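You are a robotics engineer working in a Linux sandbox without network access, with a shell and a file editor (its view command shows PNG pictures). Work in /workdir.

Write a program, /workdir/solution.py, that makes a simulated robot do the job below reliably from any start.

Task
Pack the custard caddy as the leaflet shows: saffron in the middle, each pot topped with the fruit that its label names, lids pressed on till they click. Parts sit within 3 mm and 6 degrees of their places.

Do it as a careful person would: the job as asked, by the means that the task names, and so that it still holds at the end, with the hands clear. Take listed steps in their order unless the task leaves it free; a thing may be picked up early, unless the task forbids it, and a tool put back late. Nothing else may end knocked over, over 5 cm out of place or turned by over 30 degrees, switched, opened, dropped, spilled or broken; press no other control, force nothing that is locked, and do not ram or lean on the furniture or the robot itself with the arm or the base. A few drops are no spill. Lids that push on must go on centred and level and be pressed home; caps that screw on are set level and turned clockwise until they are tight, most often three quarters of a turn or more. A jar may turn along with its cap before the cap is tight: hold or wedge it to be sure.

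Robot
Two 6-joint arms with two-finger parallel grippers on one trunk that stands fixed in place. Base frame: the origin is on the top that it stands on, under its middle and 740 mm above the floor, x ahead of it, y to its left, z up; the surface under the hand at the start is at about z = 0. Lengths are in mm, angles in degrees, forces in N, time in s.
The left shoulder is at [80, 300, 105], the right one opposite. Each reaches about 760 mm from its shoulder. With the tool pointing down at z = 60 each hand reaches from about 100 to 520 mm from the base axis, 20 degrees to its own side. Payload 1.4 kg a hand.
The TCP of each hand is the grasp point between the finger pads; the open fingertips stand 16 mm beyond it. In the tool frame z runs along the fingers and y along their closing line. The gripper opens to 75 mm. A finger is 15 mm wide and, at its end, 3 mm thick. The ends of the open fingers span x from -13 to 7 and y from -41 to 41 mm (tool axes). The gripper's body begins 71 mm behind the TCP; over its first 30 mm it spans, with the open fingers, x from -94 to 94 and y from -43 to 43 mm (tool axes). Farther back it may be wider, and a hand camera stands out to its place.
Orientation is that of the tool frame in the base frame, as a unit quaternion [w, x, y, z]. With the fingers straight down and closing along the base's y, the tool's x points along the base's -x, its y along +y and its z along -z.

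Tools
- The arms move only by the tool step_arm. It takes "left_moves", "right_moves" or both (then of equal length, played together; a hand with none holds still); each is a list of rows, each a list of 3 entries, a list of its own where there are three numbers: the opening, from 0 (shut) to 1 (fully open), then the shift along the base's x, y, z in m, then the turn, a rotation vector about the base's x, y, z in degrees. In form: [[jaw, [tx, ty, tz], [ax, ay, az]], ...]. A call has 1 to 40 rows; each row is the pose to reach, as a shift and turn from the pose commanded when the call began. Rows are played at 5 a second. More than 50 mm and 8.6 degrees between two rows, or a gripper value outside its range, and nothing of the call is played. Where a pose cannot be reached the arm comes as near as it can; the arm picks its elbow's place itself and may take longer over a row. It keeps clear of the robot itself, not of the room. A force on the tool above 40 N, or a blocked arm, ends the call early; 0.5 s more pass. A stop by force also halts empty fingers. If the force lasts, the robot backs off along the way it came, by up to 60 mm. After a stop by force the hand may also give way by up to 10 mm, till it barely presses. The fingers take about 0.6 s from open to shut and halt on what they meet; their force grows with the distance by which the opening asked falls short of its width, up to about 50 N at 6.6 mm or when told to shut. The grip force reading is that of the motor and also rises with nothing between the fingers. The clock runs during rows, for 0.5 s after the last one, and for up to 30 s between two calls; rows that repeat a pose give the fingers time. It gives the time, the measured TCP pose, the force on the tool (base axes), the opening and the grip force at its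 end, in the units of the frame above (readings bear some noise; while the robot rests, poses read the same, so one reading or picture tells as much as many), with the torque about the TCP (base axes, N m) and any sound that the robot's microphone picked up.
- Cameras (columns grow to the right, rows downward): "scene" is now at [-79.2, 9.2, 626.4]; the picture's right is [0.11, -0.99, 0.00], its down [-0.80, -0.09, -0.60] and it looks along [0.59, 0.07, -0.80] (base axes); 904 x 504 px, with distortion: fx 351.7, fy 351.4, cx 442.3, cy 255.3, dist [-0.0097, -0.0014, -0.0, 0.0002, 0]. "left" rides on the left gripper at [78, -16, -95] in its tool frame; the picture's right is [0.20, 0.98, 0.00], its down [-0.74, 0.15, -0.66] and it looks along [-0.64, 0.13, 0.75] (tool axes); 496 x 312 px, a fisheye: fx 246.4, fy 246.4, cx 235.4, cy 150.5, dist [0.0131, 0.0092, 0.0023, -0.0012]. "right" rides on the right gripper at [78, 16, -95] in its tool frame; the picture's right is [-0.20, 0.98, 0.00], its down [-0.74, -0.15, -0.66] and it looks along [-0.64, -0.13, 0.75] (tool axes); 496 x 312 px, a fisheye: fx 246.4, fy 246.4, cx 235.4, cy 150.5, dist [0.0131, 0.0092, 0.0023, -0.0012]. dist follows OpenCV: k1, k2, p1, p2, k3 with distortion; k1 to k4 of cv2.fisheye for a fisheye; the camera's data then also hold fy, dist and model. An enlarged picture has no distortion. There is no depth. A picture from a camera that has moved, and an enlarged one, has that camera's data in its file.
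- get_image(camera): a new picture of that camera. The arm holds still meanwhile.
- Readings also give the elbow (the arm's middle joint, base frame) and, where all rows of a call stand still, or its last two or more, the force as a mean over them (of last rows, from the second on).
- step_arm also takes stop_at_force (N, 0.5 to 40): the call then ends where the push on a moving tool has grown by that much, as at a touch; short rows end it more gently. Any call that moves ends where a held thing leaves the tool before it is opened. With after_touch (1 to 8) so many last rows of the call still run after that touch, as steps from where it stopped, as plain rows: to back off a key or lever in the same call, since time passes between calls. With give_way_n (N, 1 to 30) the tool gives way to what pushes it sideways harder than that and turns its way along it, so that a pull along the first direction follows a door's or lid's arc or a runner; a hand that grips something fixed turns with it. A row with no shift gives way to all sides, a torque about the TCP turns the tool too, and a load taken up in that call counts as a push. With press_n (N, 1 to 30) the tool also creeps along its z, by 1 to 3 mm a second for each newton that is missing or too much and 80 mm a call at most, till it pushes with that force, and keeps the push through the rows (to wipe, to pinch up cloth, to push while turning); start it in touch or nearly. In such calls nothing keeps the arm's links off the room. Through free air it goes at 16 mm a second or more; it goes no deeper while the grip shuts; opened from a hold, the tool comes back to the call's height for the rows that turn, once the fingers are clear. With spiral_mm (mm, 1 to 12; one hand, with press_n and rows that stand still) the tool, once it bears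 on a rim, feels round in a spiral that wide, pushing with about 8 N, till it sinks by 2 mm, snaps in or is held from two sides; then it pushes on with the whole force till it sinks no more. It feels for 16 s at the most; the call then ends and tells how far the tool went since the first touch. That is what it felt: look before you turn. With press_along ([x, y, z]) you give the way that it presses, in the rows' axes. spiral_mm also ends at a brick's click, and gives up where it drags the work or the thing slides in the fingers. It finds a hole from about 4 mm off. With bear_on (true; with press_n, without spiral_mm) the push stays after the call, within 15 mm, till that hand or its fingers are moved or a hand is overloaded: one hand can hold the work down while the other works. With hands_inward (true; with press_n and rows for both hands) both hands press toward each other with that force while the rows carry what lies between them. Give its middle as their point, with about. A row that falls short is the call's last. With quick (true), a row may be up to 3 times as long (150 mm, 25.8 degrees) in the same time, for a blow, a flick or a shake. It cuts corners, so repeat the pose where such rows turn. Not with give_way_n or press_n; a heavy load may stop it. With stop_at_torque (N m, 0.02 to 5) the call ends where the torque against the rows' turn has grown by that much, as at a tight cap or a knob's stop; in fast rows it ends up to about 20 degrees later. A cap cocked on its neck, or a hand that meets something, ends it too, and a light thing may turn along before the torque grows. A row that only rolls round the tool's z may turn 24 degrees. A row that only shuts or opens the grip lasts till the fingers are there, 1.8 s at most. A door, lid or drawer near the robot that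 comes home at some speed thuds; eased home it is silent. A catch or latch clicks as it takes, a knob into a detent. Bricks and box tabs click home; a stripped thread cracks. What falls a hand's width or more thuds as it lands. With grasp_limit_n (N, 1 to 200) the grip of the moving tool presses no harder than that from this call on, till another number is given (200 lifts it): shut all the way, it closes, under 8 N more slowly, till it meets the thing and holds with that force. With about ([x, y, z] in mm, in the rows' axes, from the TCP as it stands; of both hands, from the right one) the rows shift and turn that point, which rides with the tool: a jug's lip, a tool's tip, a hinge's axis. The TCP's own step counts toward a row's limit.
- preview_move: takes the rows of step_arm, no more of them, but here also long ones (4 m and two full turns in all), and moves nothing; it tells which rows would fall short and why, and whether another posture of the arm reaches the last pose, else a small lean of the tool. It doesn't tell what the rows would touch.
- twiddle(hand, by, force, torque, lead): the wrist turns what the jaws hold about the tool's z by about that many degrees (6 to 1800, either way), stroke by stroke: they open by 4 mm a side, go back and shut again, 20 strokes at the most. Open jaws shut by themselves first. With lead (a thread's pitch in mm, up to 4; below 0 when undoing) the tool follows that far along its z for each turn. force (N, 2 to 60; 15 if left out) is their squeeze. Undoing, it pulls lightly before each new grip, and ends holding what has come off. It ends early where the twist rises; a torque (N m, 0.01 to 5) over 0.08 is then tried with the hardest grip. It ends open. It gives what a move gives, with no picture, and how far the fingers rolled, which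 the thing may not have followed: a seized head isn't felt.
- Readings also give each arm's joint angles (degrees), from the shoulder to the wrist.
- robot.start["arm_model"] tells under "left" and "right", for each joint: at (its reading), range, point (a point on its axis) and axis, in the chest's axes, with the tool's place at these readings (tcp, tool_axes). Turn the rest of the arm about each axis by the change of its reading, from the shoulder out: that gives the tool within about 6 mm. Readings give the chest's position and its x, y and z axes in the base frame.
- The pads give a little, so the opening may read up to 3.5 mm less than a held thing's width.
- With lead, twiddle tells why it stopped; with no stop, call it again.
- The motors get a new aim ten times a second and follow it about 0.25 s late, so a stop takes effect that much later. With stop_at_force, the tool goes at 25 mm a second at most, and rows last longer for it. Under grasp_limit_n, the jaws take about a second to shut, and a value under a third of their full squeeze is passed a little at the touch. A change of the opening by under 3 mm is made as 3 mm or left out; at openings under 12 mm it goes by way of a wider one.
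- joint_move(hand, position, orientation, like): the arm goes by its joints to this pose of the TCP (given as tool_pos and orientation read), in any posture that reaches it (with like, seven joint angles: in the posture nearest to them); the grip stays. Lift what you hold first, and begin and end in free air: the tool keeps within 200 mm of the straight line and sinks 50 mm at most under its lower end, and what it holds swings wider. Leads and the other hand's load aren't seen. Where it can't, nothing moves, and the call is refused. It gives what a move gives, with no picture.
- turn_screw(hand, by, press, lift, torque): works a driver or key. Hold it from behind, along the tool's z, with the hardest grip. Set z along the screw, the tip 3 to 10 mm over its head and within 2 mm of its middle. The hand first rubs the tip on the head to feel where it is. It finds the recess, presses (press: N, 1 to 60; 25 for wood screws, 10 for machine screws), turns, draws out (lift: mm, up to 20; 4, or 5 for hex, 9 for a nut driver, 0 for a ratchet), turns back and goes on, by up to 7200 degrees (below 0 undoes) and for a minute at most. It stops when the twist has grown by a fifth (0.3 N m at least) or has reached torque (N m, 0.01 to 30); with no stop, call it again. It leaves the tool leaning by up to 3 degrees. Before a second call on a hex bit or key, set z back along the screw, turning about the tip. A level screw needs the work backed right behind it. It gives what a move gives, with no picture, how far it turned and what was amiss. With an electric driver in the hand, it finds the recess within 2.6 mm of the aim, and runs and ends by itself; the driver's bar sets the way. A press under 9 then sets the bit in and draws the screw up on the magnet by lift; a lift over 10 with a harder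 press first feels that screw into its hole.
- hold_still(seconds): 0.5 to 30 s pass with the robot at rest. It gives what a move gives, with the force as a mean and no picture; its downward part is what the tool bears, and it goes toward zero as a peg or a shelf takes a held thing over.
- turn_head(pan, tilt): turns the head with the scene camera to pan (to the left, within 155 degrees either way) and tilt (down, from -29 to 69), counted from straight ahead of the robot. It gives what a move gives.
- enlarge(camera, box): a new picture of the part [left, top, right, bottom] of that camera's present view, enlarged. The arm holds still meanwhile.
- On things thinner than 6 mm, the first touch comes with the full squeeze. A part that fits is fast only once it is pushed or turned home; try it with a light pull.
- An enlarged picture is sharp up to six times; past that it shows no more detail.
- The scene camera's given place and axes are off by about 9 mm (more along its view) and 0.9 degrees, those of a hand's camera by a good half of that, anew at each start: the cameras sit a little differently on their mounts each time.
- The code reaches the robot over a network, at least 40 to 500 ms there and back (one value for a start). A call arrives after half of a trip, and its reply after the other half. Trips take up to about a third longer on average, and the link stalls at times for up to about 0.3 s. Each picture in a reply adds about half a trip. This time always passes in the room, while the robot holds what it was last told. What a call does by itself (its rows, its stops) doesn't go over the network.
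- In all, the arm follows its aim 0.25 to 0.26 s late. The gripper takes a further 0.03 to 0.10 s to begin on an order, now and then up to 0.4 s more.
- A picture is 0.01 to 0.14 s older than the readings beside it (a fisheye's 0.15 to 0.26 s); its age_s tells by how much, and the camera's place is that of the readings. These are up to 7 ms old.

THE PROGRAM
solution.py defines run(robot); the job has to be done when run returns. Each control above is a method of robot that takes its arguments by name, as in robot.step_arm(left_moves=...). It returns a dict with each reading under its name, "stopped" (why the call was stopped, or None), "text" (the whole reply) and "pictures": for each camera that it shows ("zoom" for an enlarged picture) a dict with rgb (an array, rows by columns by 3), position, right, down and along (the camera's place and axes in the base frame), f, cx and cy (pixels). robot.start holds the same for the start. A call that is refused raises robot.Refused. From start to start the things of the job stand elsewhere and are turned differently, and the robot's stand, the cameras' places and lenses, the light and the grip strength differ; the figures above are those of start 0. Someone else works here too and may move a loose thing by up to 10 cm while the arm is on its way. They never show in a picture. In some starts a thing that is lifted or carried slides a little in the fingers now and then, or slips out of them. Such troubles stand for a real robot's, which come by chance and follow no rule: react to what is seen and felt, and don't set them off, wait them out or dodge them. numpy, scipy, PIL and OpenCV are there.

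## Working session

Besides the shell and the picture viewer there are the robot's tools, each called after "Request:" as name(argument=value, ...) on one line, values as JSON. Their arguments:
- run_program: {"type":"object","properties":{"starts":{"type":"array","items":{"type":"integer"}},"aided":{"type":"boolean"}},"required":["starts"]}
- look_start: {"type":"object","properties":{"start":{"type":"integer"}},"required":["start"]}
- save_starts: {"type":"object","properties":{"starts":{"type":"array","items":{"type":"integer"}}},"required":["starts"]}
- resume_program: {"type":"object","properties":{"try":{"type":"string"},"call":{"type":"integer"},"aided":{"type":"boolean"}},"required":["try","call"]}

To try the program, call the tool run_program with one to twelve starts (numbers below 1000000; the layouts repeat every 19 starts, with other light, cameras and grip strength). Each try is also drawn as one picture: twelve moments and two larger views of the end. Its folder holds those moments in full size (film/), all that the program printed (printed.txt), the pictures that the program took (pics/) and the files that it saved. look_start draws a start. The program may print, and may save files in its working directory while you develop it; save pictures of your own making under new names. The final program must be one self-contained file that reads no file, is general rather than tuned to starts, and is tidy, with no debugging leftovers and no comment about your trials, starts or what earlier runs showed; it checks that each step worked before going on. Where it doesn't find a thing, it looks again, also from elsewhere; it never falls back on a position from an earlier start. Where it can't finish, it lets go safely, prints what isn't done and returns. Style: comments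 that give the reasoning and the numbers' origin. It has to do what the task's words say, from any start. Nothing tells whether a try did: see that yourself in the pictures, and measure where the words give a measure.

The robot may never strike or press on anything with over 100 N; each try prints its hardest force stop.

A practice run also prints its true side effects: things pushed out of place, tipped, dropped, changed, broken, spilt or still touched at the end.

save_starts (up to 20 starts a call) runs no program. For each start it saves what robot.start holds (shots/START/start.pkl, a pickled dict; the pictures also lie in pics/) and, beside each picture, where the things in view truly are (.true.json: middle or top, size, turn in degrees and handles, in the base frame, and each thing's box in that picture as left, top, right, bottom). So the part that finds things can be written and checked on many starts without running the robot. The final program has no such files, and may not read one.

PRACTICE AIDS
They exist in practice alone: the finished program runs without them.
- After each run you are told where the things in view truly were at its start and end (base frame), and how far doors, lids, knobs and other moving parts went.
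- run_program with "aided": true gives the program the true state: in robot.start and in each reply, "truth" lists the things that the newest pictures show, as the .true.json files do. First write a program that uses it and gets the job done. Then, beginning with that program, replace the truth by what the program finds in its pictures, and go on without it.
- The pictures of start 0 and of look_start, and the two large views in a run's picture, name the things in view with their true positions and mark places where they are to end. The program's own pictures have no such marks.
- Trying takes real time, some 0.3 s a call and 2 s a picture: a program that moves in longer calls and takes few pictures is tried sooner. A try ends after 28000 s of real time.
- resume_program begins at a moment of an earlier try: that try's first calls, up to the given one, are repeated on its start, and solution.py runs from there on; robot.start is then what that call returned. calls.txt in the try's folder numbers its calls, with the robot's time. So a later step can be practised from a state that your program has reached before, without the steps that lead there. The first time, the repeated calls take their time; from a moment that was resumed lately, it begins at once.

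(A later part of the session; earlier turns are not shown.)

```bash
cd /workdir; cat src/50_robot.py
```

```text
# ---------------------------------------------------------------------------
# The robot's controls, in terms of true poses.
# ---------------------------------------------------------------------------

FULL_OPENING = 75.0
# Row lengths, a row lasting 0.2 s: well under the limits of 50 mm and 8.6 degrees.
FREE_PACE, CARRY_PACE, SLOW_PACE = (36.0, 7 * DEG), (20.0, 4 * DEG), (7.0, 2 * DEG)
# How far each joint trails its command when crept to and fro, less a fifth against overshoot.
FRICTION = np.array([0.12, 0.4, 0.4, 0.28, 0.2, 0.12]) * DEG
# How stiffly the motors hold their joints (N m a radian), from the give under a known push.
STIFFNESS = np.array([80, 80, 80, 15, 15, 15])
# Lids click at about this force (N).
CLICK_FORCE = 21
# Joint angles that draw an arm up and out of the scene camera's view of the table.
REST = {"left": np.array([20, -25, -10, 80, 0, 0]) * DEG,
        "right": np.array([-20, -25, -10, 80, 0, 0]) * DEG}


def camera_pose(picture):
    axes = np.stack([picture["right"], picture["down"], picture["along"]], 1)
    return pose(Rotation.from_matrix(axes).as_matrix(), picture["position"])


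def tool_reading(reply, side):
    w, x, y, z = reply[side + "_orientation"]
    return pose(Rotation.from_quat([x, y, z, w]).as_matrix(), reply[side + "_tool_pos"])


class Lens:
    """Takes enlarged pictures of given points with one of the cameras."""

    def __init__(self, robot, name):
        given = robot.start["pictures"][name]
        self.robot, self.name, self.fisheye = robot, name, given.get("model") == "fisheye"
        self.f, self.centre = given["f"], np.array([given["cx"], given["cy"]])
        self.size = np.array(np.shape(given["rgb"])[1::-1])

    def pixels(self, camera, points):
        """Where points lie in the plain picture; its slight distortion doesn't matter here."""
        local = place_of(inv(camera), points)
        if self.fisheye:
            angle = np.arctan2(norm(local[..., :2]), local[..., 2])
            return self.centre + self.f * angle[..., None] * unit(local[..., :2])
        return self.centre + self.f * local[..., :2] / np.maximum(local[..., 2:], 1.0)

    def sees(self, camera, points):
        pixels = self.pixels(camera, points)
        return np.all((pixels > 0) & (pixels < self.size), -1)

    def enlarge(self, low, high):
        low = np.clip(low, 0, self.size - 40)
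        box = [float(v) for v in (*low, *np.clip(high, low + 40, self.size))]
        return self.robot.enlarge(camera=self.name, box=box)["pictures"]["zoom"]

    def picture(self, camera, points):
        pixels = self.pixels(camera, points)
        return self.enlarge(pixels.min(0), pixels.max(0))


def straight(A, B):
    """Poses from A to B, close enough together to stand for the line."""
    step = step_between(A, B)
    count = 2 + int(max(norm(step[:3]) / 8, norm(step[3:]) / (2 * DEG)))
    return moved(A, np.linspace(0, 1, count)[:, None] * step)


class Arm:
    """One arm, its gripper and its camera.

    Every move is given as a change from the last reading. The command's lead over the reading
    is thereby carried along, and nothing has to be known about it after a stop.
    """

    def __init__(self, robot, side):
        self.robot, self.side, self.lens = robot, side, Lens(robot, side)
        mount = inv(tool_reading(robot.start, side)) @ camera_pose(robot.start["pictures"][side])
        self.model = ArmModel(side, mount)
        self.jaw, self.lead = FULL_OPENING, 0 * FRICTION
        self.calibrated, self.load, self.clicked = False, None, False
        self.note(robot.start)

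    def note(self, reply):
        self.reply = reply
        self.q = self.read = self.model.joints_read(tool_reading(reply, self.side))
        self.opening = reply[self.side + "_gripper_width"]
        self.lost_hold = "left the tool" in str(reply.get("stopped"))
        self.clicked |= any(word in str(reply.get("heard")) for word in ("snap", "click"))

    @property
    def tool(self):
        return self.model.tool_at(self.q)

    @property
    def camera(self):
        return self.tool @ self.model.mount

    @property
    def strained(self):
        """In free air the force reads under 6 N, which is the joints' friction."""
        return norm(self.reply[self.side + "_force"]) > 7.5

    def send(self, steps, jaws=None, **options):
        """Plays rows; true if they ran to their end."""
        rows = [[float(jaw / FULL_OPENING), (s[:3] / 1000).tolist(), (s[3:] / DEG).tolist()]
                for jaw, s in zip(jaws or [self.jaw] * len(steps), steps)]
        self.note(self.robot.step_arm(**{self.side + "_moves": rows}, **options))
        return not self.reply["stopped"] and "out of reach" not in self.reply["text"]

    def play(self, rows, boost=3.0, **options):
        """Goes through rows of joint readings. Each joint is led by `boost` times its move, up to its friction."""
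        leads = [self.lead]
        for change in np.diff(np.vstack([self.q, rows]), axis=0):
            leads.append(np.clip(leads[-1] + boost * change, -FRICTION, FRICTION))
        aims = self.model.reading_at(np.vstack([self.q, rows]) + leads)
        # Twenty rows turn the tool by less than half a turn, which a rotation vector can hold.
        # The last one is repeated, so that the arm is at rest for readings and pictures.
        for k in range(0, len(rows), 20):
            part = aims[k + 1:k + 21]
            if not self.send(step_between(aims[k], np.concatenate([part, part[-1:]])), **options):
                self.lead = 0 * FRICTION
                return False
        self.lead = np.clip(leads[-1] + rows[-1] - self.q, -FRICTION, FRICTION)
        return True

    def follow(self, joints, pace, **options):
        """Goes along a path of joint readings, starting and ending softly."""
        joints = np.vstack([self.q, joints])
        poses = self.model.reading_at(joints)
        steps = step_between(poses[:-1], poses[1:])
        length = np.cumsum(np.maximum(norm(steps[:, :3]) / pace[0], norm(steps[:, 3:]) / pace[1]))
        count = int(np.ceil(length[-1])) + 1
        speeds = np.r_[0.5, np.ones(max(count - 2, 0)), 0.5]
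        at = np.cumsum(speeds) / speeds.sum() * length[-1]
        return self.play(np.stack([np.interp(at, np.r_[0, length], q) for q in joints.T], 1), **options)

    def glide(self, tool, pace=SLOW_PACE, **options):
        """Moves the tool along a straight line."""
        return self.follow(self.model.joints_for(straight(self.tool, tool)[1:]), pace, **options)

    def miss(self, tool):
        """How far the tool is from a pose; height counts by half, a degree as a millimetre."""
        step = step_between(self.tool, tool)
        return max(norm(step[:3] * (1, 1, 0.5)), norm(step[3:]) / DEG)

    def settle(self, tool, within):
        """Corrects until the reading agrees, each move erring anew by about 1 mm; false if blocked.

        The later ones get less lead, or they would swing to and fro. Corrections that take no
        effect add up. Friction swallows some of them; when a force builds up as well, something
        is in the way, and they are taken back.
        """
        swallowed = np.zeros(6)
        for boost in (3, 1.5, 1) + (0.5,) * 6:
            if self.miss(tool) < within:
                break
            if not self.glide(tool, boost=boost):
                return False
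            swallowed += step_between(self.tool, tool)
            if norm(swallowed[:3]) > 6 and self.strained:
                self.send(-swallowed * [[0.5], [1], [1]])
                return False
        return True

    def press(self, forces):
        """Bears straight down with each force in turn, until a click has been heard.

        The wrist is softer than the shoulder, so a command straight into the work would push
        askew. Instead each joint is led by just the angle that its share of the load takes up.
        """
        start, force = self.q, 0.0
        give = -step_between(forward(start), forward(start + 1e-4 * np.eye(6)))[:, 2] / 1e-4 / 1000 / STIFFNESS

        def ramp(first, last, rows):
            aims = self.model.reading_at(start + np.r_[np.linspace(first, last, rows), last, last][:, None] * give)
            return self.send(step_between(aims[0], aims[1:]))

        for more in forces:
            # After a stop the robot has let up by itself.
            if not ramp(force, more, 2 + int(more - force) // 3):
                return
            force = more
            if self.clicked and force >= CLICK_FORCE:
                break
        ramp(force, 0, 8)

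    def rise(self, height):
        """Goes straight up, or as nearly so as the joints allow."""
        joints = self.model.joints_for(straight(self.tool, shifted(self.tool, height * UP))[1:])
        low, high = np.minimum(JOINT_LOW - 2 * DEG, self.q), np.maximum(JOINT_HIGH + 2 * DEG, self.q)
        return self.follow(np.clip(joints, low, high), SLOW_PACE)

    def set_jaw(self, opening, **options):
        """The command first gives up its lead, or the arm would creep after it by a millimetre or three."""
        back = step_between(*self.model.reading_at(np.array([self.q + self.lead, self.q])))
        before, self.jaw, self.lead = self.jaw, float(np.clip(opening, 0, FULL_OPENING)), 0 * FRICTION
        self.send([back] * 4, [before] + [self.jaw] * 3, **options)

    def open_to(self, opening):
        """Sets the empty fingers, with no limit on their force: under one they would stop up to 1.7 mm out."""
        if opening != self.jaw:
            self.set_jaw(opening, grasp_limit_n=200)

    def look(self, points):
        """A View of these points with the fingers marked as hidden."""
        picture = self.lens.picture(self.camera, points)
        # The camera's place is a second reading of the arm, about as noisy as the first.
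        self.q = (self.read + self.model.joints_read(camera_pose(picture) @ inv(self.model.given_mount))) / 2
        view = View(picture, self.camera)
        for solid in Fingers(self.opening).solids:
            view.hide(place_of(self.tool, solid), 1.0)
        return view
```

```bash
cd /workdir; cat src/80_plan.py
```

```text
# ---------------------------------------------------------------------------
# Choosing a hand, a grip and where to set a part down. Costs have no unit; an
# easy carry costs about 4.
# ---------------------------------------------------------------------------

FINGERTIP = 16.5
# How far back from a grip the hand looks at a part, and how far it rises afterwards.
LOOK_FAR, LOOK_NEAR, LIFT = 95.0, 48.0, 40.0
RELAY_COST = 9.0
# How far a thing is pushed when it lies too close to others for a grip.
NUDGE = 15.0
HEADINGS, LEANS = np.arange(0, 360, 15), np.arange(-180, 180, 7.5)
# On the table a part may be let go this far from level (degrees): all of them then rock back.
TILTS = np.arange(-4, 5) * 7.5


def backed(tool, distance):
    return tool @ pose(p=-distance * UP)


def tilt_cost(degrees):
    return (degrees / 7.5) ** 2


def effort(model, tools, opening, things, taking=False, strict=True, least_room=1.2):
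    """A cost for each tool pose, infinite where the hand can't work.

    It grows with the lean of the hand, with the slope of the closing line, near the joints'
    limits and near other things. The hand leaves straight up; when `taking` it comes in along
    its fingers. Plans are `strict`, which leaves a reserve for how the grip turns out.
    """
    shape, tools = tools.shape[:-2], tools.reshape(-1, 4, 4)
    cost = np.full(len(tools), np.inf)
    lean, slope = np.pi - tilt_of(tools), abs(np.arcsin(tools[:, 2, 1]))
    k = np.flatnonzero((lean < (53 if strict else 65) * DEG) & (slope < 37 * DEG))
    if len(k):
        way = [tools[k], shifted(tools[k], 20 * UP), shifted(tools[k], LIFT * UP)]
        way = np.array(way + [backed(tools[k], d) for d in (20, LOOK_NEAR) if taking])
        slack = model.slack(way).min(0) + (0 if strict else 3 * DEG)
        k, way, slack = k[slack > 0], way[:, slack > 0], slack[slack > 0]
    if len(k):
        points = hand_points(opening, model.mount)
        room = np.minimum(clearance(way, points, things), own_room(model, way, points)).min(0)
        cost[k] = np.where(room > least_room, (lean[k] / (24 * DEG)) ** 2 + (slope[k] / (12 * DEG)) ** 2
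                           + 3 * np.exp(-slack / (7 * DEG)) + 8 * np.exp(-room / 3.5), np.inf)
    return cost.reshape(shape)


class Hold:
    """A way to hold a part, with its grips (tool poses in the part's frame) by heading and lean.

    The fingers close on `width` with `force`, around the point `height` up the part's axis,
    and their tips reach `reach` past it. They come in `spare` wider than the part, and open by
    `play` to let it go, `drop` above its seat.
    """

    def __init__(self, part, spare, raised, least_room, width, force, height, reach, play, drop, headings=HEADINGS):
        self.width, self.force, self.play, self.drop, self.least_room = width, force, play, drop, least_room
        self.height, self.opening = height, min(width + spare, FULL_OPENING)
        if part is BANANA:
            # Under a limit the fingers shut in steps of 3 mm. A step that only grazes the soft slice is
            # followed by a double one, which dents it; from these openings they go from clear to firm.
            self.opening = 3 * round(self.opening / 3) + 0.2
        self.allowed = np.isin(HEADINGS, headings)
        axes = tool_axes(HEADINGS[:, None] * DEG, LEANS * DEG)
        # From the side the part is gripped about its middle, from below as far past that.
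        middle = part.solid.middle[2]
        point = (middle + (height + raised - middle) * np.cos(LEANS * DEG))[:, None] * UP
        self.grips = pose(axes, point - (FINGERTIP - reach) * axes[..., 2])

    def taking(self, model, T, things):
        cost = np.full(self.grips.shape[:2], np.inf)
        cost[self.allowed] = effort(model, T @ self.grips[self.allowed], self.opening, things,
                                    taking=True, least_room=self.least_room)
        return cost

    def leaving(self, model, goal, things):
        tools = shifted(goal.pose, self.drop * UP * goal.final) @ self.grips
        cost = effort(model, tools, self.width + self.play, things)
        if goal.any_spin:
            cost = np.broadcast_to(cost.min(0), cost.shape)
        if not goal.final:
            cost = np.min([np.roll(cost, round(tilt / 7.5), 1) + tilt_cost(tilt) for tilt in TILTS], 0)
        return cost


def holds(part, *sizes):
    """The usual hold first; for tight places, fingers nearly shut, higher up, and at last brushing."""
    return [Hold(part, *fit_in, *sizes)
            for fit_in in ((20, 0, 1.2), (8, 0, 1.2), (8, 3, 1.2), (8, 6, 1.2), (6, 3, -1.5))]


# Soft fruit dents from 7 N on, and the fingers pass a low limit by up to 4.5 N as they touch, so it
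# gets the lowest. At 15 N a lid goes 3 mm out of round. The apple is best taken by its flat ends;
# across, only friction holds it. Pots and tin are pushed a little past their seats, which the soft
# arm takes up.
#                     width, force, height, reach, play, drop
HOLDS = {TIN: holds(TIN, 36, 20, 33, 7, 12, -1.5),
         POT: holds(POT, 56, 20, 37, 12, 12, -1.5),
         LID: holds(LID, 59, 4, 16, 10, 10, 2.5),
         BANANA: holds(BANANA, 29, 1, 10, 4.5, 4.2, 1.5),
         GRAPE: holds(GRAPE, 23, 1, 11, 5.5, 7, 1),
         STRAWBERRY: holds(STRAWBERRY, 30, 1, 14.5, 5.5, 5, 1),
         APPLE: sorted(holds(APPLE, 36, 3, 11.5, 3, 6, 5, (90, 270)) + holds(APPLE, 22, 3, 7, 3, 7, 1.5, (0, 180)),
                       key=lambda hold: hold.least_room < 0)}


class Goal:
    """Where a part is to be left: its seat if `final`, else a stop on the way."""

    def __init__(self, T, any_spin, final=False):
        self.pose, self.any_spin, self.final = T, any_spin, final


class Move:
    """One carry; its cost includes that of the carries that have to follow."""

    def __init__(self, cost=np.inf, arm=None, hold=None, grip=None, goal=None):
        self.cost, self.arm, self.hold, self.grip, self.goal = cost, arm, hold, grip, goal

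    def __lt__(self, other):
        return self.cost < other.cost


def free_spots(things, near):
    """A few flat places with room for a part and a hand, the nearest first."""
    x, y = grid(np.arange(180.0, 481, 15), np.arange(-480.0, 481, 15))
    spots, room = np.stack([x, y, 0 * x], 1), np.full(len(x), np.inf)
    for thing in things:
        if thing.shape is Board:
            beyond = Board.solid.beside(thing.own(spots))
            spots[beyond < 0, 2] = 2 * Board.solid.half[2]
            room = np.minimum(room, abs(beyond) + 20)
        else:
            room = np.minimum(room, thing.distance(spots + 5 * UP))
    chosen = []
    for k in np.argsort(norm(spots - near) + 3 * np.maximum(75 - room, 0)):
        if room[k] > 52 and len(chosen) < 6 and all(norm(spots[k] - s) > 90 for s in chosen):
            chosen.append(spots[k])
    return chosen


def plan(arms, thing, hold, seat, things):
    """The best next Move that brings a thing to its seat, or nearer to that.

    Set down on the way, a part can be stood up, turned, gripped anew or handed to the other
    arm. Where it can't be stood up at once, it is first laid on its side in a better direction.
    """
    part, options = thing.shape, []

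    def offer(goal, further):
        options.append((goal, [further + hold.leaving(arm.model, goal, things) for arm in arms]))

    def taking(T):
        return [hold.taking(arm.model, T, things) for arm in arms]

    def best(costs):
        totals = [(a + b, arm, goal) for goal, leaving in options for a, b, arm in zip(costs, leaving, arms)]
        total, arm, goal = min(totals, key=lambda t: t[0].min())
        return Move(total.min(), arm, hold, hold.grips.reshape(-1, 4, 4)[np.argmin(total)], goal)

    # Of grips that are about as good, the one nearest to how the hand stands is taken.
    first = [cost + 0.5 * norm(step_between(arm.tool, thing.pose @ hold.grips)[..., 3:])
             for cost, arm in zip(taking(thing.pose), arms)]
    if np.min(first) == np.inf:
        return Move()
    offer(seat, 0.0)
    spots = free_spots(things, (thing.middle + 2 * seat.pose[:3, 3]) / 3)
    stages = [(UPRIGHT[None] if seat.any_spin else yaws(8), RELAY_COST + 3)]
    if tilt_of(thing.pose) > 45 * DEG:
        stages.append((yaws(8, ON_SIDE), np.inf))
    for attitudes, good_enough in stages:
        if best(first).cost < good_enough:
            break
        for stop in [T for spot in spots for T in resting(part, attitudes, spot)]:
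            further = RELAY_COST + best(taking(stop)).cost
            if further + 1 < best(first).cost:
                offer(Goal(stop, seat.any_spin), further)
    return best(first)


def way_to_leave(model, load, goal, things):
    """The pose in which to leave a held part at a goal, given how it sits in the fingers."""
    part, hold = load.thing.shape, load.hold
    spins = np.arange(0, 360, 5) if goal.any_spin else np.array([0] if goal.final else [-10, 0, 10])
    poses, more = goal.pose @ pose(rot_about(UP, spins * DEG)), 0.0
    if not goal.final:
        lowest = place_of(goal.pose, part.hull.cloud)[:, 2].min()
        spot = np.r_[place_of(goal.pose, part.solid.middle)[:2], lowest]
        closing = (poses @ inv(load.grasp))[:, :3, 1]
        poses = resting(part, rot(TILTS[:, None, None] * DEG * closing) @ poses[:, :3, :3], spot)
        more = tilt_cost(TILTS)[:, None]
    # If the fingers come down on the caddy a little early, the part slides in the rest of the way.
    tools = shifted(poses, max(hold.drop, 3) * UP * goal.final) @ inv(load.grasp)
    cost = more + effort(model, tools, hold.width + hold.play, things, strict=False, least_room=-1.5)
    return poses.reshape(-1, 4, 4)[np.argmin(cost)] if cost.min() < np.inf else None


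def way_to_nudge(arms, thing, things):
    """An arm, a pose for its shut fingers behind a thing, and a level push that gives the thing more room."""
    cloud, best, least = thing.outline, None, np.inf
    pushes = ring(NUDGE, 0)
    rooms = clearances(pose(p=np.linspace(0, 1, 4)[:, None, None] * pushes), cloud, things)
    free = np.all(rooms > np.minimum(rooms[:, :1], 0) - 1.5, (0, 1))
    gains = np.sum(np.exp(-rooms[:, 0] / 10) - np.exp(-rooms[:, -1] / 10), 0)
    for push, gain in zip(pushes[free], gains[free]):
        turn, lean = grid(np.arange(0, 360, 90) * DEG, np.arange(-30, 31, 15) * DEG)
        axes = tool_axes(np.arctan2(push[1], push[0]) + turn, lean)
        # Pushed low down a thing slides; higher up it may tip, but the fingers find room more easily.
        for share in (0.35, 0.6, 0.8):
            height = cloud[:, 2].min() + share * np.ptp(cloud[:, 2])
            behind = np.max((thing.middle - cloud[cloud[:, 2] > height - 4]) @ unit(push))
            tip = np.r_[thing.middle[:2], height] - (behind + 7) * unit(push)
            tools = pose(axes, tip - FINGERTIP * axes[..., 2])
            for arm in arms:
                cost = effort(arm.model, tools, 0, things + [thing], strict=False, least_room=0.5)
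                cost += effort(arm.model, shifted(tools, 1.3 * push), 0, things, strict=False) + 8 * share - 15 * gain
                if cost.min() < least:
                    best, least = (arm, tools[np.argmin(cost)], 1.3 * push), cost.min()
    return best
```

```bash
cd /workdir; sed -n 1,400p src/90_job.py
```

```text
# ---------------------------------------------------------------------------
# The job.
# ---------------------------------------------------------------------------

FRUITS = {"apple": APPLE, "banana": BANANA, "strawberry": STRAWBERRY, "grape": GRAPE}
# The leaflet draws the apple's skin and the strawberry's tip toward the caddy's +y, and the banana seeds up.
TURNED_AS_DRAWN = (APPLE, STRAWBERRY)
NEEDED = {TIN: 1, POT: 4, LID: 4, **{fruit: 1 for fruit in FRUITS.values()}}
# The leaflet's steps, in its order.
STAGES = [[(TIN, "middle")], [(POT, well) for well in WELLS],
          [(FRUITS[well], well) for well in WELLS], [(LID, well) for well in WELLS]]
# How far a part may sit beside its place (mm).
TOLERANCE = 3.0
# The robot itself ends a call at 40 N.
PRESS_FORCES = (12, 17, 21, 24, 27, 30, 33, 36)


def log(*a):
    pass


class Load:
    """A thing in the fingers. `grasp` is its pose in the tool's frame, `taken` that at the grip."""

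    def __init__(self, thing, hold, grasp, opening):
        self.thing, self.hold, self.grasp, self.taken, self.opening = thing, hold, grasp, grasp, opening


class Job:
    def __init__(self, robot):
        self.robot, self.head = robot, None
        self.arms = [Arm(robot, "left"), Arm(robot, "right")]
        self.caddy, self.fixed, self.loose, self.packed = None, ROBOT_PARTS, [], {}
        self.bumps, self.silent, self.handled = [], set(), None
        # A picture with nothing usable in it shows up as a failed computation.
        self.troubles = (Trouble, robot.Refused, ValueError, IndexError, ArithmeticError, cv2.error)

    # --- what is where ---

    def around(self, *without):
        things = self.fixed + self.loose + [self.caddy] + list(self.packed.values())
        return [t for t in things if t is not None and t not in without]

    @property
    def boards(self):
        return [t for t in self.fixed if t.shape is Board]

    def caddy_shape(self):
        return Caddy([well for part, well in self.packed if part in (TIN, POT)])

    def seat(self, part, well):
        return self.caddy.pose @ seat_in_caddy(part, well)

    def near_seat(self, thing, well):
        return norm(thing.pose[:3, 3] - self.seat(thing.shape, well)[:3, 3]) < 5

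    def over_caddy(self, thing):
        return Caddy.solid.beside(self.caddy.own(thing.middle)) < 1

    def move_caddy(self, T):
        for thing in filter(self.over_caddy, self.loose):
            thing.pose = T @ inv(self.caddy.pose) @ thing.pose
        self.caddy = Thing(Caddy, T)
        for (part, well), thing in self.packed.items():
            thing.pose = self.seat(part, well)

    def hide_packed(self, view):
        for thing in self.packed.values():
            view.hide(thing.outline, 1.5)
        return view

    def missing(self, part):
        return NEEDED.get(part, 1) - sum(thing.shape is part for thing in self.around())

    def sweep(self, view, margin):
        """Adds the missing parts that a top view shows beside the known things."""
        for thing in self.around(*ROBOT_PARTS, *self.boards):
            view.hide(thing.cloud, margin)
        self.loose += find_large(POT, self.missing(POT), view, custard_map(view), self.boards)
        self.loose += find_small(list(filter(self.missing, (TIN, *FRUITS.values(), LEMON))), view, self.boards)
        self.loose += find_large(LID, self.missing(LID), view, lid_map(view), self.boards)

    def survey(self):
        """Finds everything anew with the scene camera; only what is known to lie on the caddy is kept."""
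        self.head = self.head or Head(self.robot)
        tiles = self.head.tiles()
        self.move_caddy(self.head.find_caddy(tiles, self.caddy_shape(), [self.caddy.pose] if self.caddy else []))
        view = self.head.overview(tiles)
        leaflet = find_leaflet(view, self.caddy.pose)
        for thing in leaflet:
            view.hide(thing.cloud, 6)
        self.fixed = ROBOT_PARTS + leaflet + find_boards(view)
        self.loose = list(filter(self.over_caddy, self.loose))
        self.sweep(view, 2)
        # Of two things that touch in the picture, the second shows once the first is known.
        if any(map(self.missing, NEEDED)):
            self.sweep(view, 2)
        log("survey", self)

    def scan(self, arm, place, radius, distances, earlier=(), sought=None):
        """A View of a place from above, less the known things.

        A part may lie on the caddy and its pots, though. These are shown unless a pot is still
        to come, for which they would be mistaken.
        """
        self.look_down_on(arm, place, distances, earlier)
        if Caddy.solid.beside(self.caddy.own(place)) < 30:
            self.follow_caddy(arm)
        wide, view = arm.look(place + ring(300, 0)), arm.look(place + ring(radius, 0))
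        wide.hide(self.caddy.cloud)
        view.plain, view.white = False, wide.white
        pots = [thing for thing in self.packed.values() if thing.shape is POT]
        view.screens = [self.caddy] + pots * (len(pots) == len(WELLS))
        for thing in self.around(*ROBOT_PARTS, *self.boards, *view.screens, sought):
            view.hide(thing.outline, 2)
        return view

    @property
    def supports(self):
        return self.boards + [self.caddy] + list(self.packed.values())

    def pinpoint(self, thing):
        """Measures a find from two sides, however it may lie. A false one doesn't fit both views in one place."""
        part, arm, views, pairs = thing.shape, self.arms[int(thing.middle[1] < 0)], [], []
        for _ in range(2):
            views.append(self.scan(arm, thing.middle, 70, [220, 260], views, thing))
        for view, other in (views, views[::-1]):
            as_found = fit(part, thing.pose, view, part.leeway(thing.pose, 5, 10), tries=3)
            for first in [as_found] + hunt(part, view, thing.middle, 24, self.supports, 200)[:25]:
                # The other view mostly tells how far away it is.
                second = fit(part, first.pose, other, part.leeway(first.pose, (1.5, 1.5, 5), 5, view.camera[:3, :3]))
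                both = np.sqrt(merit(view, part, first) * merit(other, part, second))
                # It can't lie in anything. It seldom lies higher up, on another loose thing.
                sunk = lift_needed(part, second.pose, self.supports)
                pairs.append((both / (1 + max(sunk - 5, 0) / 10 + np.clip(-sunk - 6, 0, 20) / 100), second.pose))
        value, T = max(pairs, key=lambda pair: pair[0])
        log("pinpoint", views, thing, value, T)
        thing.pose = T
        # True parts come to 0.4 or more, false ones to 0.3 at most.
        if value < 0.34:
            self.loose.remove(thing)

    def pinpoint_new(self, known):
        for thing in [t for t in self.loose if t.shape in NEEDED]:
            if not any(other.shape is thing.shape and norm(other.middle - thing.middle) < 12 for other in known):
                self.pinpoint(thing)

    def search(self):
        """Seeks what is missing with the hands' cameras: where it was last, on the caddy, then all over the table."""
        places = [self.handled.middle] if self.handled else []
        places += [self.caddy.middle + side * Y for side in (-20, 20)]
        places += [np.array([x, y, 0]) for y, x in zip(*grid([-90, -290, -490, 90, 290, 490], [230, 450]))]
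        for place in places:
            if not any(map(self.missing, NEEDED)):
                break
            arm = self.arms[int(place[1] < self.caddy.middle[1])]
            view, known = self.scan(arm, place * [1, 1, 0] + 30 * UP, 160, [300, 340]), list(self.loose)
            self.sweep(top_view([view]), 8)
            log("search", self, view)
            self.pinpoint_new(known)
            for part in filter(self.missing, NEEDED):
                tried = []
                for found in hunt(part, view, place, 130, self.supports, 1200 if part is LID else 400):
                    thing = Thing(part, found.pose)
                    if len(tried) == 3 or merit(view, part, found) < 0.2 or not self.missing(part):
                        break
                    if all(norm(thing.middle - middle) > 25 for middle in tried):
                        log("fallen", view, thing, found, place)
                        tried.append(thing.middle)
                        self.loose.append(thing)
                        self.pinpoint(thing)

    def sight_caddy(self, arm, shift, turn, tries=2):
        """The caddy as this arm's camera sees it now, past what is packed and what is held."""
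        T = self.caddy.pose
        view = self.hide_packed(arm.look(place_of(T, block((-110, -115, CADDY_TOP), (110, 110, CADDY_TOP + 0.1), 30))))
        for thing in self.loose:
            view.hide(thing.outline, 1.5)
        # Before its calibration an arm can be 45 mm out.
        for guesses in (T, shifted(T, np.vstack([ring(8 + 2 * shift, 0, 6), ring(12 + 4 * shift, 0, 10)]))):
            found = fit(self.caddy_shape(), guesses, view, freedom(shift, turn, lever=view.eye - T[:3, 3]), tries)
            log("caddy", view, self.caddy_shape(), found, T)
            if found.score > 0.45:
                return found.pose
        raise Trouble("the caddy isn't where it was")

    def follow_caddy(self, arm):
        """Takes the caddy to be where the hand sees it, so that the arm's own errors cancel."""
        self.move_caddy(self.sight_caddy(arm, 2, 0.6))

    def calibrate(self, arm):
        """Finds the camera's place from the fingers, and the arm's errors from eight views of the caddy."""
        view = arm.look(place_of(arm.tool, finger_points(arm.opening)[:72]))
        view.camera, view.hidden = np.eye(4), 0 * view.hidden
        guess = inv(arm.model.mount)
        fingers = fit(Fingers(arm.opening), guess, view, freedom(6, 0.5, lever=-guess[:3, 3]), tries=4)
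        sightings = []
        while len(sightings) < 8:
            tools = outlooks(arm.model, self.caddy.middle, [240, 320], self.around(), 39)
            tools = tools[tools[:, 2, 3] > 130]
            joints = arm.model.joints_for(tools)
            # Each view is as unlike the earlier ones as can be; the inner joints count for more.
            novelty = [norm((joints - q) * [2, 1.5, 1.5, 1, 1, 0.5]) for q, _ in sightings]
            self.travel(arm, tools[np.argmax(np.min(novelty, 0) if novelty else arm.model.slack(tools))])
            seen = self.sight_caddy(arm, *((8, 3, 4) if len(sightings) < 2 else (3, 0.8)))
            sightings.append((arm.q, self.caddy.pose @ inv(seen) @ arm.camera))
            arm.model = arm.model.calibrated(sightings, fingers if fingers.score > 0.5 else None)
        arm.calibrated = True
        log("calibrated", arm, fingers, sightings)

    # --- getting about ---

    def check(self, arm, went_through):
        """After a move: the load is still there, and nothing stopped the arm."""
        load = arm.load
        if load:
            load.thing.pose = arm.tool @ load.grasp
            if arm.opening < load.opening - 6 or (arm.lost_hold and not went_through):
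                # Fingers that haven't shut may still cradle it, so they go on as if they held it.
                load.opening = arm.opening
                if arm.opening < 3:
                    arm.load = None
                    self.loose.remove(load.thing)
                log("slip", arm, load)
                raise Trouble("the %s slipped in the fingers" % load.thing.shape.name)
        if not went_through:
            raise Trouble("the %s arm was stopped: %s" % (arm.side, arm.reply["stopped"] or "something is in its way"))

    def go(self, arm, joints):
        points, held = hand_points(max(arm.jaw, arm.opening), arm.model.mount), arm.load and arm.load.thing
        if held:
            points = np.vstack([points, place_of(arm.load.grasp, held.shape.solid.cloud)])
        path = way_between(arm.model, arm.q, joints, points, self.around(held))
        if path is None:
            raise Trouble("the %s arm finds no free way" % arm.side)
        self.check(arm, arm.follow(path, CARRY_PACE if held else FREE_PACE))

    def travel(self, arm, tool):
        for other in self.arms:
            if other is not arm:
                self.park(other)
        self.go(arm, arm.model.joints_for(tool))

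    def park(self, arm):
        if abs(arm.q - REST[arm.side]).max() > 4 * DEG:
            self.go(arm, REST[arm.side])

    # --- measuring parts with a hand's camera ---

    def look_at(self, arm, thing, margin):
        """A close View. The hand's shadow spoils the hues, so any change of colour counts as an edge."""
        view = arm.look(thing.middle + BALL * (norm(thing.shape.solid.half[1:]) + margin))
        view.plain, view.screens = False, [self.caddy] if thing.pose[2, 3] < CADDY_TOP + 30 else []
        opaque = self.boards + [other for other in self.packed.values() if other.shape in (TIN, POT)]
        view.screens += [other for other in opaque if other.shape.solid.beside(other.own(thing.middle)) > 0]
        return view

    def inspect(self, arm, thing, wide, any_way_round=True):
        """Measures a loose thing, searching more widely if it has to. Its height is known the better over the caddy."""
        part, (height, doubt) = thing.shape, (0.5, 0.03) if self.over_caddy(thing) else (2.0, None)
        view = self.look_at(arm, thing, 22 if wide else 8)
        guesses = thing.pose[None]
        if wide and any_way_round and not self.over_caddy(thing):
            rests = part.rests[:1] if part.spins and tilt_of(thing.pose) < 45 * DEG else part.rests
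            guesses = np.concatenate([guesses, resting_guesses(part, view, thing.middle, self.boards, rests)])
            view.plain = True
        shift, turn = (4, 8) if wide else (1.5, 3)
        fits = [fit(part, T, view, part.lying_leeway(T, shift, turn, height), 2, doubt) for T in guesses]
        found = max(fits, key=lambda f: f.score * f.shown
                    + (tip_merit(view, f.pose, thing.pose) if part is STRAWBERRY else 0))
        log("inspect", view, part, found, thing.pose)
        if found.is_real(view) and (wide or found.score > 0.45):
            # The banana slice's outline is the same either way up; only a good look at a face tells which it is.
            other_way = part is BANANA and found.pose[:3, 2] @ thing.pose[:3, 2] < -0.5
            thing.pose = turned_over(found.pose) if other_way else found.pose
            if part is BANANA and wide and any_way_round and found.score > 0.55:
                view.screens = self.around(thing)
                thing.pose = seeds_on_top(view, thing.pose)
                log("seeds", thing.pose[:3, 2].round(2).tolist())
        elif not wide:
            self.inspect(arm, thing, True, False)
        else:
            self.loose.remove(thing)
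            raise Trouble("the %s isn't where it was" % part.name)

    def check_grasp(self, arm):
        """Measures how the held part sits in the fingers: as it did before, unless it is seen to have slid."""
        load, part = arm.load, arm.load.thing.shape
        view = self.look_at(arm, load.thing, 7)
        guess, axes = arm.tool @ load.taken, arm.tool[:3, :3]
        shape = part
        if part in (BANANA, LID):
            shape = Squeezed(part, load.taken[1, :3], min((arm.opening + 0.5) / load.hold.width, 1))
        found = fit(shape, guess, view, part.leeway(guess, (0.7, 0.7, 0.7), (1, 2.5, 1.5), axes), tries=2)
        slid = fit(shape, guess, view, part.leeway(guess, (3, 1.5, 5), (2, 8, 4), axes), tries=4)
        log("slid", found.score, slid.score)
        if slid.score > found.score + 0.1 and slid.is_real(view):
            found, load.taken = slid, inv(arm.tool) @ slid.pose
        log("in hand", view, part, found, guess, shape)
        if not found.is_real(view):
            raise Trouble("the %s doesn't sit in the fingers as it should" % part.name)
        load.thing.pose, load.grasp = found.pose, inv(arm.tool) @ found.pose

    def home_in(self, arm, look, wanted, within):
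        """Corrects until a picture from that very place agrees as well; false if the hand is blocked."""
        for _ in range(4):
            if not arm.settle(wanted(), within):
                return False
            look()
            if arm.miss(wanted()) < 1.3 * within:
                break
        return True

    # --- taking a part ---

    def plan(self, thing, well):
        """The first hold that can be made to work, keeping off places where the fingers were stopped if it can."""
        part = thing.shape
        for bumps in [self.bumps] + [[]] * bool(self.bumps):
            for hold in HOLDS[part]:
                for any_spin in (False, True) if part in TURNED_AS_DRAWN else (True,):
                    goal = Goal(self.seat(part, well), any_spin, True)
                    move = plan(self.arms, thing, hold, goal, self.around(thing) + bumps)
                    if move.cost < np.inf:
                        return move
        return move

    def approach(self, thing, well, move):
        """Looks at a thing from the planned side and thinks again, until the plan stands."""
        if thing.shape is STRAWBERRY or (thing.shape is BANANA and abs(thing.pose[2, 2]) < 0.7):
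            # The hand that comes for them may see neither the berry's leaves nor a face of a slice on edge.
            self.look_down_on(move.arm, thing.middle, [170, 200], facing=thing.pose[:3, 2])
            self.inspect(move.arm, thing, True)
            move = self.plan(thing, well)
        for _ in range(3):
            arm = move.arm
            if move.cost == np.inf:
                break
            arm.open_to(move.hold.opening)
            tools = np.array([backed(thing.pose @ move.grip, d) for d in np.linspace(LOOK_FAR, LOOK_NEAR, 5)])
            room = clearance(tools, hand_points(arm.jaw, arm.model.mount), self.around(thing))
            room = np.minimum(room, own_room(arm.model, tools, hand_points(arm.jaw, arm.model.mount)))
            self.travel(arm, next(iter(tools[(arm.model.slack(tools) > 0) & (room > 5)]), tools[-1]))
            self.inspect(arm, thing, True)
            move = self.plan(thing, well)
            if move.arm is arm and norm(step_between(arm.tool, thing.pose @ move.grip)[3:]) < 30 * DEG:
                break
        return move

    def grip(self, arm, thing, hold):
        """Shuts the fingers, which pushes the part to the middle between them."""
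        arm.set_jaw(0, grasp_limit_n=hold.force)
        log("gripped", arm, thing)
        if not -7 < arm.opening - hold.width < 4:
            arm.set_jaw(hold.width + hold.play)
            raise Trouble("the fingers missed the %s" % thing.shape.name)
        grasp = inv(arm.tool) @ thing.pose
        arm.load = Load(thing, hold, shifted(grasp, -Y * place_of(grasp, hold.height * UP)[1]), arm.opening)

    def take(self, thing, move):
        arm, hold, part = move.arm, move.hold, thing.shape
        planned = inv(pose(p=thing.middle)) @ thing.pose @ move.grip

        def tool():
            # A round fruit's heading is only roughly seen, so the hand keeps to the planned one.
            return shifted(planned, thing.middle) if part.rolls else thing.pose @ move.grip

        def look():
            self.inspect(arm, thing, False)

        arm.open_to(hold.opening)
        self.travel(arm, backed(tool(), LOOK_NEAR))
        if self.over_caddy(thing):
            self.follow_caddy(arm)
        look()
        # Aim with the fingertips just short of the part, so that the last stretch is a short one.
        overlap = FINGERTIP - place_of(inv(move.grip), part.hull.cloud)[:, 2].min()
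        if not (arm.settle(backed(tool(), min(overlap + 4, LOOK_NEAR)), 1.5 if hold is HOLDS[part][0] else 1.0)
                and arm.glide(tool()) and not (arm.strained and arm.miss(tool()) > 4)
                and self.home_in(arm, look, tool, 1.8)):
            tips = [(0, side * (arm.opening / 2 + 2), FINGERTIP) for side in (-1, 1)]
            self.bumps += [Thing(Bump, arm.tool @ pose(p=tip)) for tip in tips]
            # Drawn together, fingers that were pushed against something come free without carrying it off.
            arm.set_jaw(hold.width + 3, grasp_limit_n=6)
            raise Trouble("something is in the fingers' way at the %s" % part.name)
        log("before grip", arm, tool(), thing)
        self.grip(arm, thing, hold)
        self.check(arm, arm.rise(LIFT))
        self.check_grasp(arm)
        self.bumps = []

    def nudge(self, thing):
        """Pushes a thing that is too hemmed in for a grip toward free room."""
        found = way_to_nudge(self.arms, thing, self.around(thing))
        log("nudge", found and (found[0].side, found[2]))
        if found:
            arm, tool, push = found
            beside = shifted(tool, -thing.middle)
```

```bash
cd /workdir; sed -n 400,780p src/90_job.py
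```

```text
            beside = shifted(tool, -thing.middle)
            self.travel(arm, shifted(tool, LIFT * UP))
            if self.over_caddy(thing):
                self.follow_caddy(arm)
            self.inspect(arm, thing, False)
            arm.set_jaw(0, grasp_limit_n=10)
            tool = shifted(beside, thing.middle)
            if arm.settle(shifted(tool, (LIFT - 15) * UP), 1.0) and arm.glide(tool) and arm.miss(tool) < 4:
                arm.glide(shifted(tool, push), stop_at_force=6)

    # --- leaving it ---

    def leaving_pose(self, arm, goal):
        T = way_to_leave(arm.model, arm.load, goal, self.around(arm.load.thing))
        if T is None:
            raise Trouble("the %s can't be put there from this grip" % arm.load.thing.shape.name)
        return T

    def let_go(self, arm):
        """Fingers that can't open freely are wedged, and would carry the work off: they try higher up."""
        load = arm.load
        for _ in range(3):
            arm.set_jaw(max(load.opening, load.hold.width) + load.hold.play)
            log("opened", arm.opening - arm.jaw)
            if arm.opening > arm.jaw - 1.2:
                break
            arm.set_jaw(0)
            arm.rise(4)
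        else:
            arm.set_jaw(load.hold.width + 2)
        arm.load = None

    def set_down(self, arm, goal):
        load, T = arm.load, self.leaving_pose(arm, goal)
        self.travel(arm, shifted(T, 25 * UP) @ inv(load.grasp))
        # If it meets the table early and slides in the fingers, it is down all the same.
        arm.glide(T @ inv(load.grasp))
        self.let_go(arm)
        load.thing.pose = goal.pose if load.thing.shape.spins or tilt_of(inv(goal.pose) @ T) > DEG else T
        self.check(arm, arm.rise(LIFT))

    def release_height(self, load, seat):
        """The least at which the opened fingers miss the pot even if the hand sinks by 2.5 mm.

        A round fruit that fell even that far would roll, so it is always let go at its lowest.
        """
        heights = load.hold.drop + np.arange(0, 8, 0.5)
        tools = shifted(seat, (heights - 2.5)[:, None] * UP) @ inv(load.grasp)
        clear = clearance(tools, finger_points(load.hold.width + load.hold.play), self.packed.values()) > 1
        return heights[0 if load.thing.shape.rolls else np.argmax(clear) if clear.any() else -1]

    def lay_fruit(self, arm, well, seat):
        """Nothing guides a fruit. It is measured as it lies between the opened fingers, and shifted if need be."""
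        fruit, hold = arm.load.thing, arm.load.hold

        def tool():
            # The apple's weight lies toward its skin, and as it lands it slides that way by an eighth of its fall.
            return self.caddy.pose @ seat @ pose(p=drop * (UP - Y / 8 * (fruit.shape is APPLE))) @ inv(arm.load.grasp)

        for tries_left in (3, 2, 1, 0):
            drop = self.release_height(arm.load, self.caddy.pose @ seat)
            self.check(arm, arm.glide(shifted(tool(), UP)))
            self.check(arm, self.home_in(arm, lambda: self.follow_caddy(arm), tool, 0.9))
            log("down", arm, tool(), drop)
            self.let_go(arm)
            beside = self.misplacement(arm, fruit, well)[0]
            # To hold again, the tips have to reach about to the middle; past the middle of a round fruit.
            above_middle = place_of(arm.tool, FINGERTIP * UP)[2] - fruit.middle[2]
            if not (1.9 < beside < 5 and above_middle < (-1 if fruit.shape.rolls else 2) and tries_left):
                return
            self.grip(arm, fruit, hold)

    def insert(self, arm, well, any_spin):
        """Brings the load over its seat, aims from two heights, lowers it and lets go."""
        load, part = arm.load, arm.load.thing.shape
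        seat = inv(self.caddy.pose) @ self.leaving_pose(arm, Goal(self.seat(part, well), any_spin, True))
        # How far above its seat the part first meets something. A lid has to pass over the fruit, too.
        entry = {TIN: WELL_DEPTH, POT: WELL_DEPTH, LID: RIM - SHOULDER}.get(part, RIM - CUSTARD_TOP)
        hover = entry + (34 if part is LID else 15)

        def tool(height):
            return shifted(self.caddy.pose @ seat, height * UP) @ inv(load.grasp)

        def aim():
            self.check_grasp(arm)
            self.follow_caddy(arm)
            self.leaving_pose(arm, Goal(self.caddy.pose @ seat, False, True))

        self.travel(arm, tool(hover))
        for _ in range(3):
            aim()
            self.check(arm, arm.glide(tool(entry + 4)))
            aim()
            if part in FRUITS.values():
                self.lay_fruit(arm, well, seat)
                break
            self.check(arm, arm.settle(tool(entry + 3), 1.0))
            log("above", arm, tool(entry + 3), "")
            self.check(arm, arm.glide(tool(load.hold.drop)))
            log("down", arm, tool(load.hold.drop), "")
            low_enough = tool(min(entry - 2, 5))[2, 3]
            if arm.tool[2, 3] > low_enough and not arm.strained:
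                # Far out, the joints' friction may swallow the last millimetres.
                self.check(arm, arm.glide(tool(load.hold.drop)))
                log("down", arm, tool(load.hold.drop), "again")
            if arm.tool[2, 3] < low_enough:
                self.let_go(arm)
                break
            self.check(arm, arm.rise(entry + 10))
        else:
            raise Trouble("the %s won't go in" % part.name)
        self.check(arm, arm.rise(LIFT))

    def look_down_on(self, arm, point, distances, earlier=(), facing=0 * UP):
        """Takes the hand to where it sees a point from as high above as it can.

        It keeps 35 degrees off any earlier views, and off the plane of a face with the given normal.
        Where there is no room at these distances, it looks from farther away.
        """
        for farther in (0, 60, 120):
            tools = outlooks(arm.model, point, np.add(distances, farther), self.around(), 20, 20 * DEG)
            if len(tools):
                break
        if len(tools):
            sights = unit((tools @ arm.model.mount)[:, :3, 3] - point)
            worth = np.arcsin(sights[:, 2]) - 0.15 * norm(step_between(arm.tool, tools)[:, 3:])
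            worth += 3 * np.minimum(abs(sights @ facing), 35 * DEG)
            for view in earlier:
                worth += 3 * np.minimum(norm(sights - unit(view.eye - point)), 35 * DEG)
            self.travel(arm, tools[np.argmax(worth)])

    def misplacement(self, arm, thing, well):
        """How far a part that was just left lies beside its seat and above it, and its tilt; infinite if unseen."""
        part = thing.shape
        self.follow_caddy(arm)
        seat = self.seat(part, well)
        guess = standing(*seat[:3, 3], yaw_of(thing.pose))
        view = self.look_at(arm, Thing(part, guess), 12)
        if part in FRUITS.values():
            # It lies at a known height, which tells its distance better than its size does.
            found = fit(part, guess, view, part.leeway(guess, (2, 2, 0.3), (1, 1, 12)), tries=4, doubt=0.03)
            # One that has rolled to the pot's wall would pass for a poorly lit one in the middle unless sought there.
            guesses = shifted(guess, np.vstack([0 * UP, ring(7, 2, 6)]))
            astray = fit(part, guesses, view, lambda T: part.leeway(T, 3.5, 12))
        else:
            found = fit(part, guess, view, part.leeway(guess, (0.6, 0.6, 1.5), 0.7), tries=3)
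            astray = fit(part, guess, view, part.leeway(guess, 3.5, 7), tries=5)
        log("slid", found.score, astray.score)
        found = astray if astray.score > found.score + 0.1 else found
        log("placed", view, part, found, guess)
        if not found.is_real(view):
            return np.full(3, np.inf)
        thing.pose = found.pose
        offset = thing.middle - place_of(seat, part.solid.middle)
        return norm(offset[:2]), offset[2], tilt_of(inv(seat) @ found.pose)

    def press(self, arm, lid):
        """Presses a lid with the shut fingers' tips on the middle of its top; true if it has clicked."""
        axes = tool_axes(*grid(HEADINGS * DEG, np.arange(-30, 46, 7.5) * DEG))
        # A leaning finger touches with the lower corner of its tip.
        corner = np.where(axes[:, 2, :1] < -0.05, 6, np.where(axes[:, 2, :1] > 0.05, -7, 0)) * X + FINGERTIP * UP
        tools = pose(axes, place_of(lid.pose, 2 * LID.solid.middle) - (axes @ corner[..., None])[..., 0])
        cost = effort(arm.model, tools, 0, self.around(lid), strict=False)
        tool = tools[np.argmin(cost + norm(step_between(arm.tool, tools)[:, 3:]))]
        self.travel(arm, shifted(tool, 14 * UP))
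        arm.set_jaw(0, grasp_limit_n=10)
        arm.settle(shifted(tool, 5 * UP), 1.5)
        self.check(arm, arm.glide(tool))
        log("above", arm, tool, "")
        arm.press(PRESS_FORCES)
        log("pressed", arm.clicked, arm.reply["stopped"] or "")
        self.check(arm, arm.rise(LIFT + 15))
        return any(a.clicked for a in self.arms)

    def sits_right(self, arm, thing, well, allowed):
        """Is a part down and level, within `allowed` of its seat? None if it isn't seen there."""
        beside, above, tilt = self.misplacement(arm, thing, well)
        return None if beside == np.inf else bool(beside <= allowed and above <= 4 and tilt <= 5 * DEG)

    def finish(self, arm, thing, well, refusals):
        """Checks a part that was left at its seat, and presses it if it's a lid. Is it home?"""
        part, allowed = thing.shape, TOLERANCE
        if part in FRUITS.values():
            # The error in measuring is kept back, less of it with each try; the other parts' seats centre them.
            allowed -= max(1.0 - 0.2 * refusals, 0.3)
            self.look_down_on(arm, place_of(self.seat(part, well), part.solid.middle), [170, 200])
        if part is LID and any(a.clicked for a in self.arms):
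            # It has caught as it was set on, so it needs no look, only the press.
            thing.pose = self.seat(part, well)
        elif not self.sits_right(arm, thing, well, allowed):
            return False
        if part in TURNED_AS_DRAWN and not refusals:
            # A heading is measured to about a degree. A wrong one earns a second laying, but no third.
            return abs(yaw_of(inv(self.seat(part, well)) @ thing.pose)) < 5 * DEG
        if part is not LID or self.press(arm, thing) or self.press(arm, thing):
            self.silent.discard(well)
            return True
        # A lid that stays silent is set on anew once; after that it is left, and reported at the end.
        again = well in self.silent
        self.silent.add(well)
        return again

    def pack(self, part, well):
        """Brings a part to its seat; false if none of its kind can be gripped as things stand."""
        refusals = 0
        for _ in range(8):
            things = [t for t in self.loose if t.shape is part]
            choices = [(self.plan(t, well), t) for t in list(filter(self.over_caddy, things)) or things]
            if not choices:
                raise Trouble("no %s is in sight" % part.name)
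            move, thing = min(choices, key=lambda c: c[0].cost)
            self.handled = thing
            if move.cost == np.inf:
                return False
            log("plan", part, well, move, thing)
            move = self.approach(thing, well, move)
            if move.cost == np.inf:
                continue
            # Seen from this side, a part may turn out to be at its seat already.
            home = self.near_seat(thing, well) and not refusals and self.finish(move.arm, thing, well, refusals)
            if not home:
                self.take(thing, move)
                if not move.goal.final:
                    self.set_down(move.arm, move.goal)
                    continue
                self.insert(move.arm, well, move.goal.any_spin)
                home = self.finish(move.arm, thing, well, refusals)
            if home:
                self.count_in(thing, well)
                return True
            refusals += 1
        raise Trouble("the %s doesn't come to sit right" % part.name)

    def recheck(self):
        """Whatever went wrong may have shifted a part that has nothing packed on top of it yet."""
        for part, well in [step for stage in STAGES[2::-1] for step in stage if step in self.packed]:
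            thing = self.packed[part, well]
            if any(w == well and other.middle[2] > thing.middle[2] for (_, w), other in self.packed.items()):
                continue
            column = thing.middle + np.arange(0, 80, 10)[:, None] * UP
            fallen = [other for other in self.loose if other.distance(column).min() < 8]
            if fallen:
                # It can't be seen now. A fruit counts as loose until whatever has hit it is cleared away.
                if part in FRUITS.values() and not self.near_seat(fallen[0], well):
                    self.loose.append(self.packed.pop((part, well)))
                continue
            arm = self.arms[int(thing.middle[1] < 0)]
            self.look_down_on(arm, thing.middle, [170, 200])
            self.loose.append(self.packed.pop((part, well)))
            right = self.sits_right(arm, thing, well, TOLERANCE - 0.3)
            if right:
                self.count_in(thing, well)
            elif right is None:
                self.loose.remove(thing)

    def clear_away(self, thing, well):
        """Takes a part off the caddy that lies there before its turn; false if it can't be gripped."""
        self.handled = thing
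        move = self.plan(thing, well)
        if move.cost < np.inf:
            log("plan", thing.shape, "aside", move, thing)
            move = self.approach(thing, well, move)
        if move.cost < np.inf:
            self.take(thing, move)
            self.put_aside(move.arm)
        return move.cost < np.inf

    def count_in(self, thing, well):
        self.loose.remove(thing)
        self.packed[thing.shape, well] = thing
        self.move_caddy(self.caddy.pose)
        for arm in self.arms:
            arm.clicked = False

    def stages(self):
        """What is left to do, stage by stage."""
        stages = [[step for step in stage if step not in self.packed] for stage in STAGES]
        return [stage for stage in stages if stage]

    def put_aside(self, arm):
        """Sets the load down on the nearest free spot that works, upright or else as it is held."""
        thing = arm.load.thing
        rests, R = thing.shape.rests, thing.pose[:3, :3]
        levelled = least_turn(R @ rests[np.argmax(rests[:, 2] @ R[2]), 2], UP) @ R
        for attitude, any_spin in ((UPRIGHT, True), (levelled, False)):
            for spot in free_spots(self.around(thing), thing.middle):
                try:
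                    return self.set_down(arm, Goal(resting(thing.shape, attitude, spot), any_spin))
                except Trouble:
                    if not arm.load:
                        raise
        self.lower_in_place(arm)

    def lower_in_place(self, arm):
        thing = arm.load.thing
        thing.pose = shifted(thing.pose, lift_needed(thing.shape, thing.pose, self.boards + [self.caddy]) * UP)
        arm.glide(thing.pose @ inv(arm.load.grasp), stop_at_force=8)
        self.let_go(arm)
        arm.rise(2 * LIFT)

    def withdraw(self, arm):
        """Takes a hand up clear of all things, and out of the way once it has set down what it holds."""
        if abs(arm.q - REST[arm.side]).max() > 4 * DEG:
            arm.rise(max(130 - arm.tool[2, 3], 0) + 1)
        if arm.load:
            self.check(arm, True)
            self.put_aside(arm)
        self.park(arm)

    def clear_hands(self):
        for arm in self.arms:
            self.withdraw(arm)

    def pack_all(self):
        """Within a stage the wells farthest from the arm that usually serves come first, to save reaching over."""
        while self.stages():
            stage, *later = self.stages()
            foot = FOOT["left" if stage[0][0] is POT else "right"]
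            stage.sort(key=lambda step: -norm((self.seat(*step)[:3, 3] - foot)[:2]))
            strays = [(thing, well) for steps in later for part, well in steps for thing in self.loose
                      if thing.shape is part and self.over_caddy(thing)
                      and not any(self.near_seat(thing, other) for other in WELLS)]
            if not (any(self.clear_away(*stray) for stray in strays) or any(self.pack(*step) for step in stage)):
                self.nudge(self.handled)
                raise Trouble("the %s can't be gripped where it lies" % self.handled.shape.name)

    def work(self):
        """Starts afresh from a new survey after any trouble, for as long as that brings the job on."""
        fruitless = 0
        while fruitless < 6:
            done = len(self.packed)
            try:
                self.clear_hands()
                # Nothing is taken for granted about the thing that gave the trouble.
                known = self.loose = [thing for thing in self.loose if thing is not self.handled]
                self.survey()
                for arm in self.arms:
                    if not arm.calibrated:
                        self.calibrate(arm)
                self.pinpoint_new(known if self.handled else self.loose)
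                self.search()
                self.recheck()
                self.search()
                self.pack_all()
                self.clear_hands()
                return
            except self.troubles as trouble:
                log("TROUBLE", trouble)
                print("Starting afresh: %s." % trouble)
                fruitless = 0 if len(self.packed) > done else fruitless + 1
        self.give_up()

    def give_up(self):
        """Leaves nothing in the hands, and the hands out of the way if they can get there."""
        for arm in self.arms:
            for step in (self.put_aside, self.lower_in_place, self.withdraw):
                try:
                    if arm.load or step == self.withdraw:
                        step(arm)
                except self.troubles as trouble:
                    print("While giving up: %s." % trouble)

    def report(self):
        left = ["the %s at the %s well" % (part.name, well) for stage in self.stages() for part, well in stage]
        left += ["the click of the %s pot's lid" % well for well in sorted(self.silent)]
        print("Not done: %s." % ", ".join(left) if left else "The caddy is packed.")


def run(robot):
    job = Job(robot)
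    job.work()
    job.report()
```

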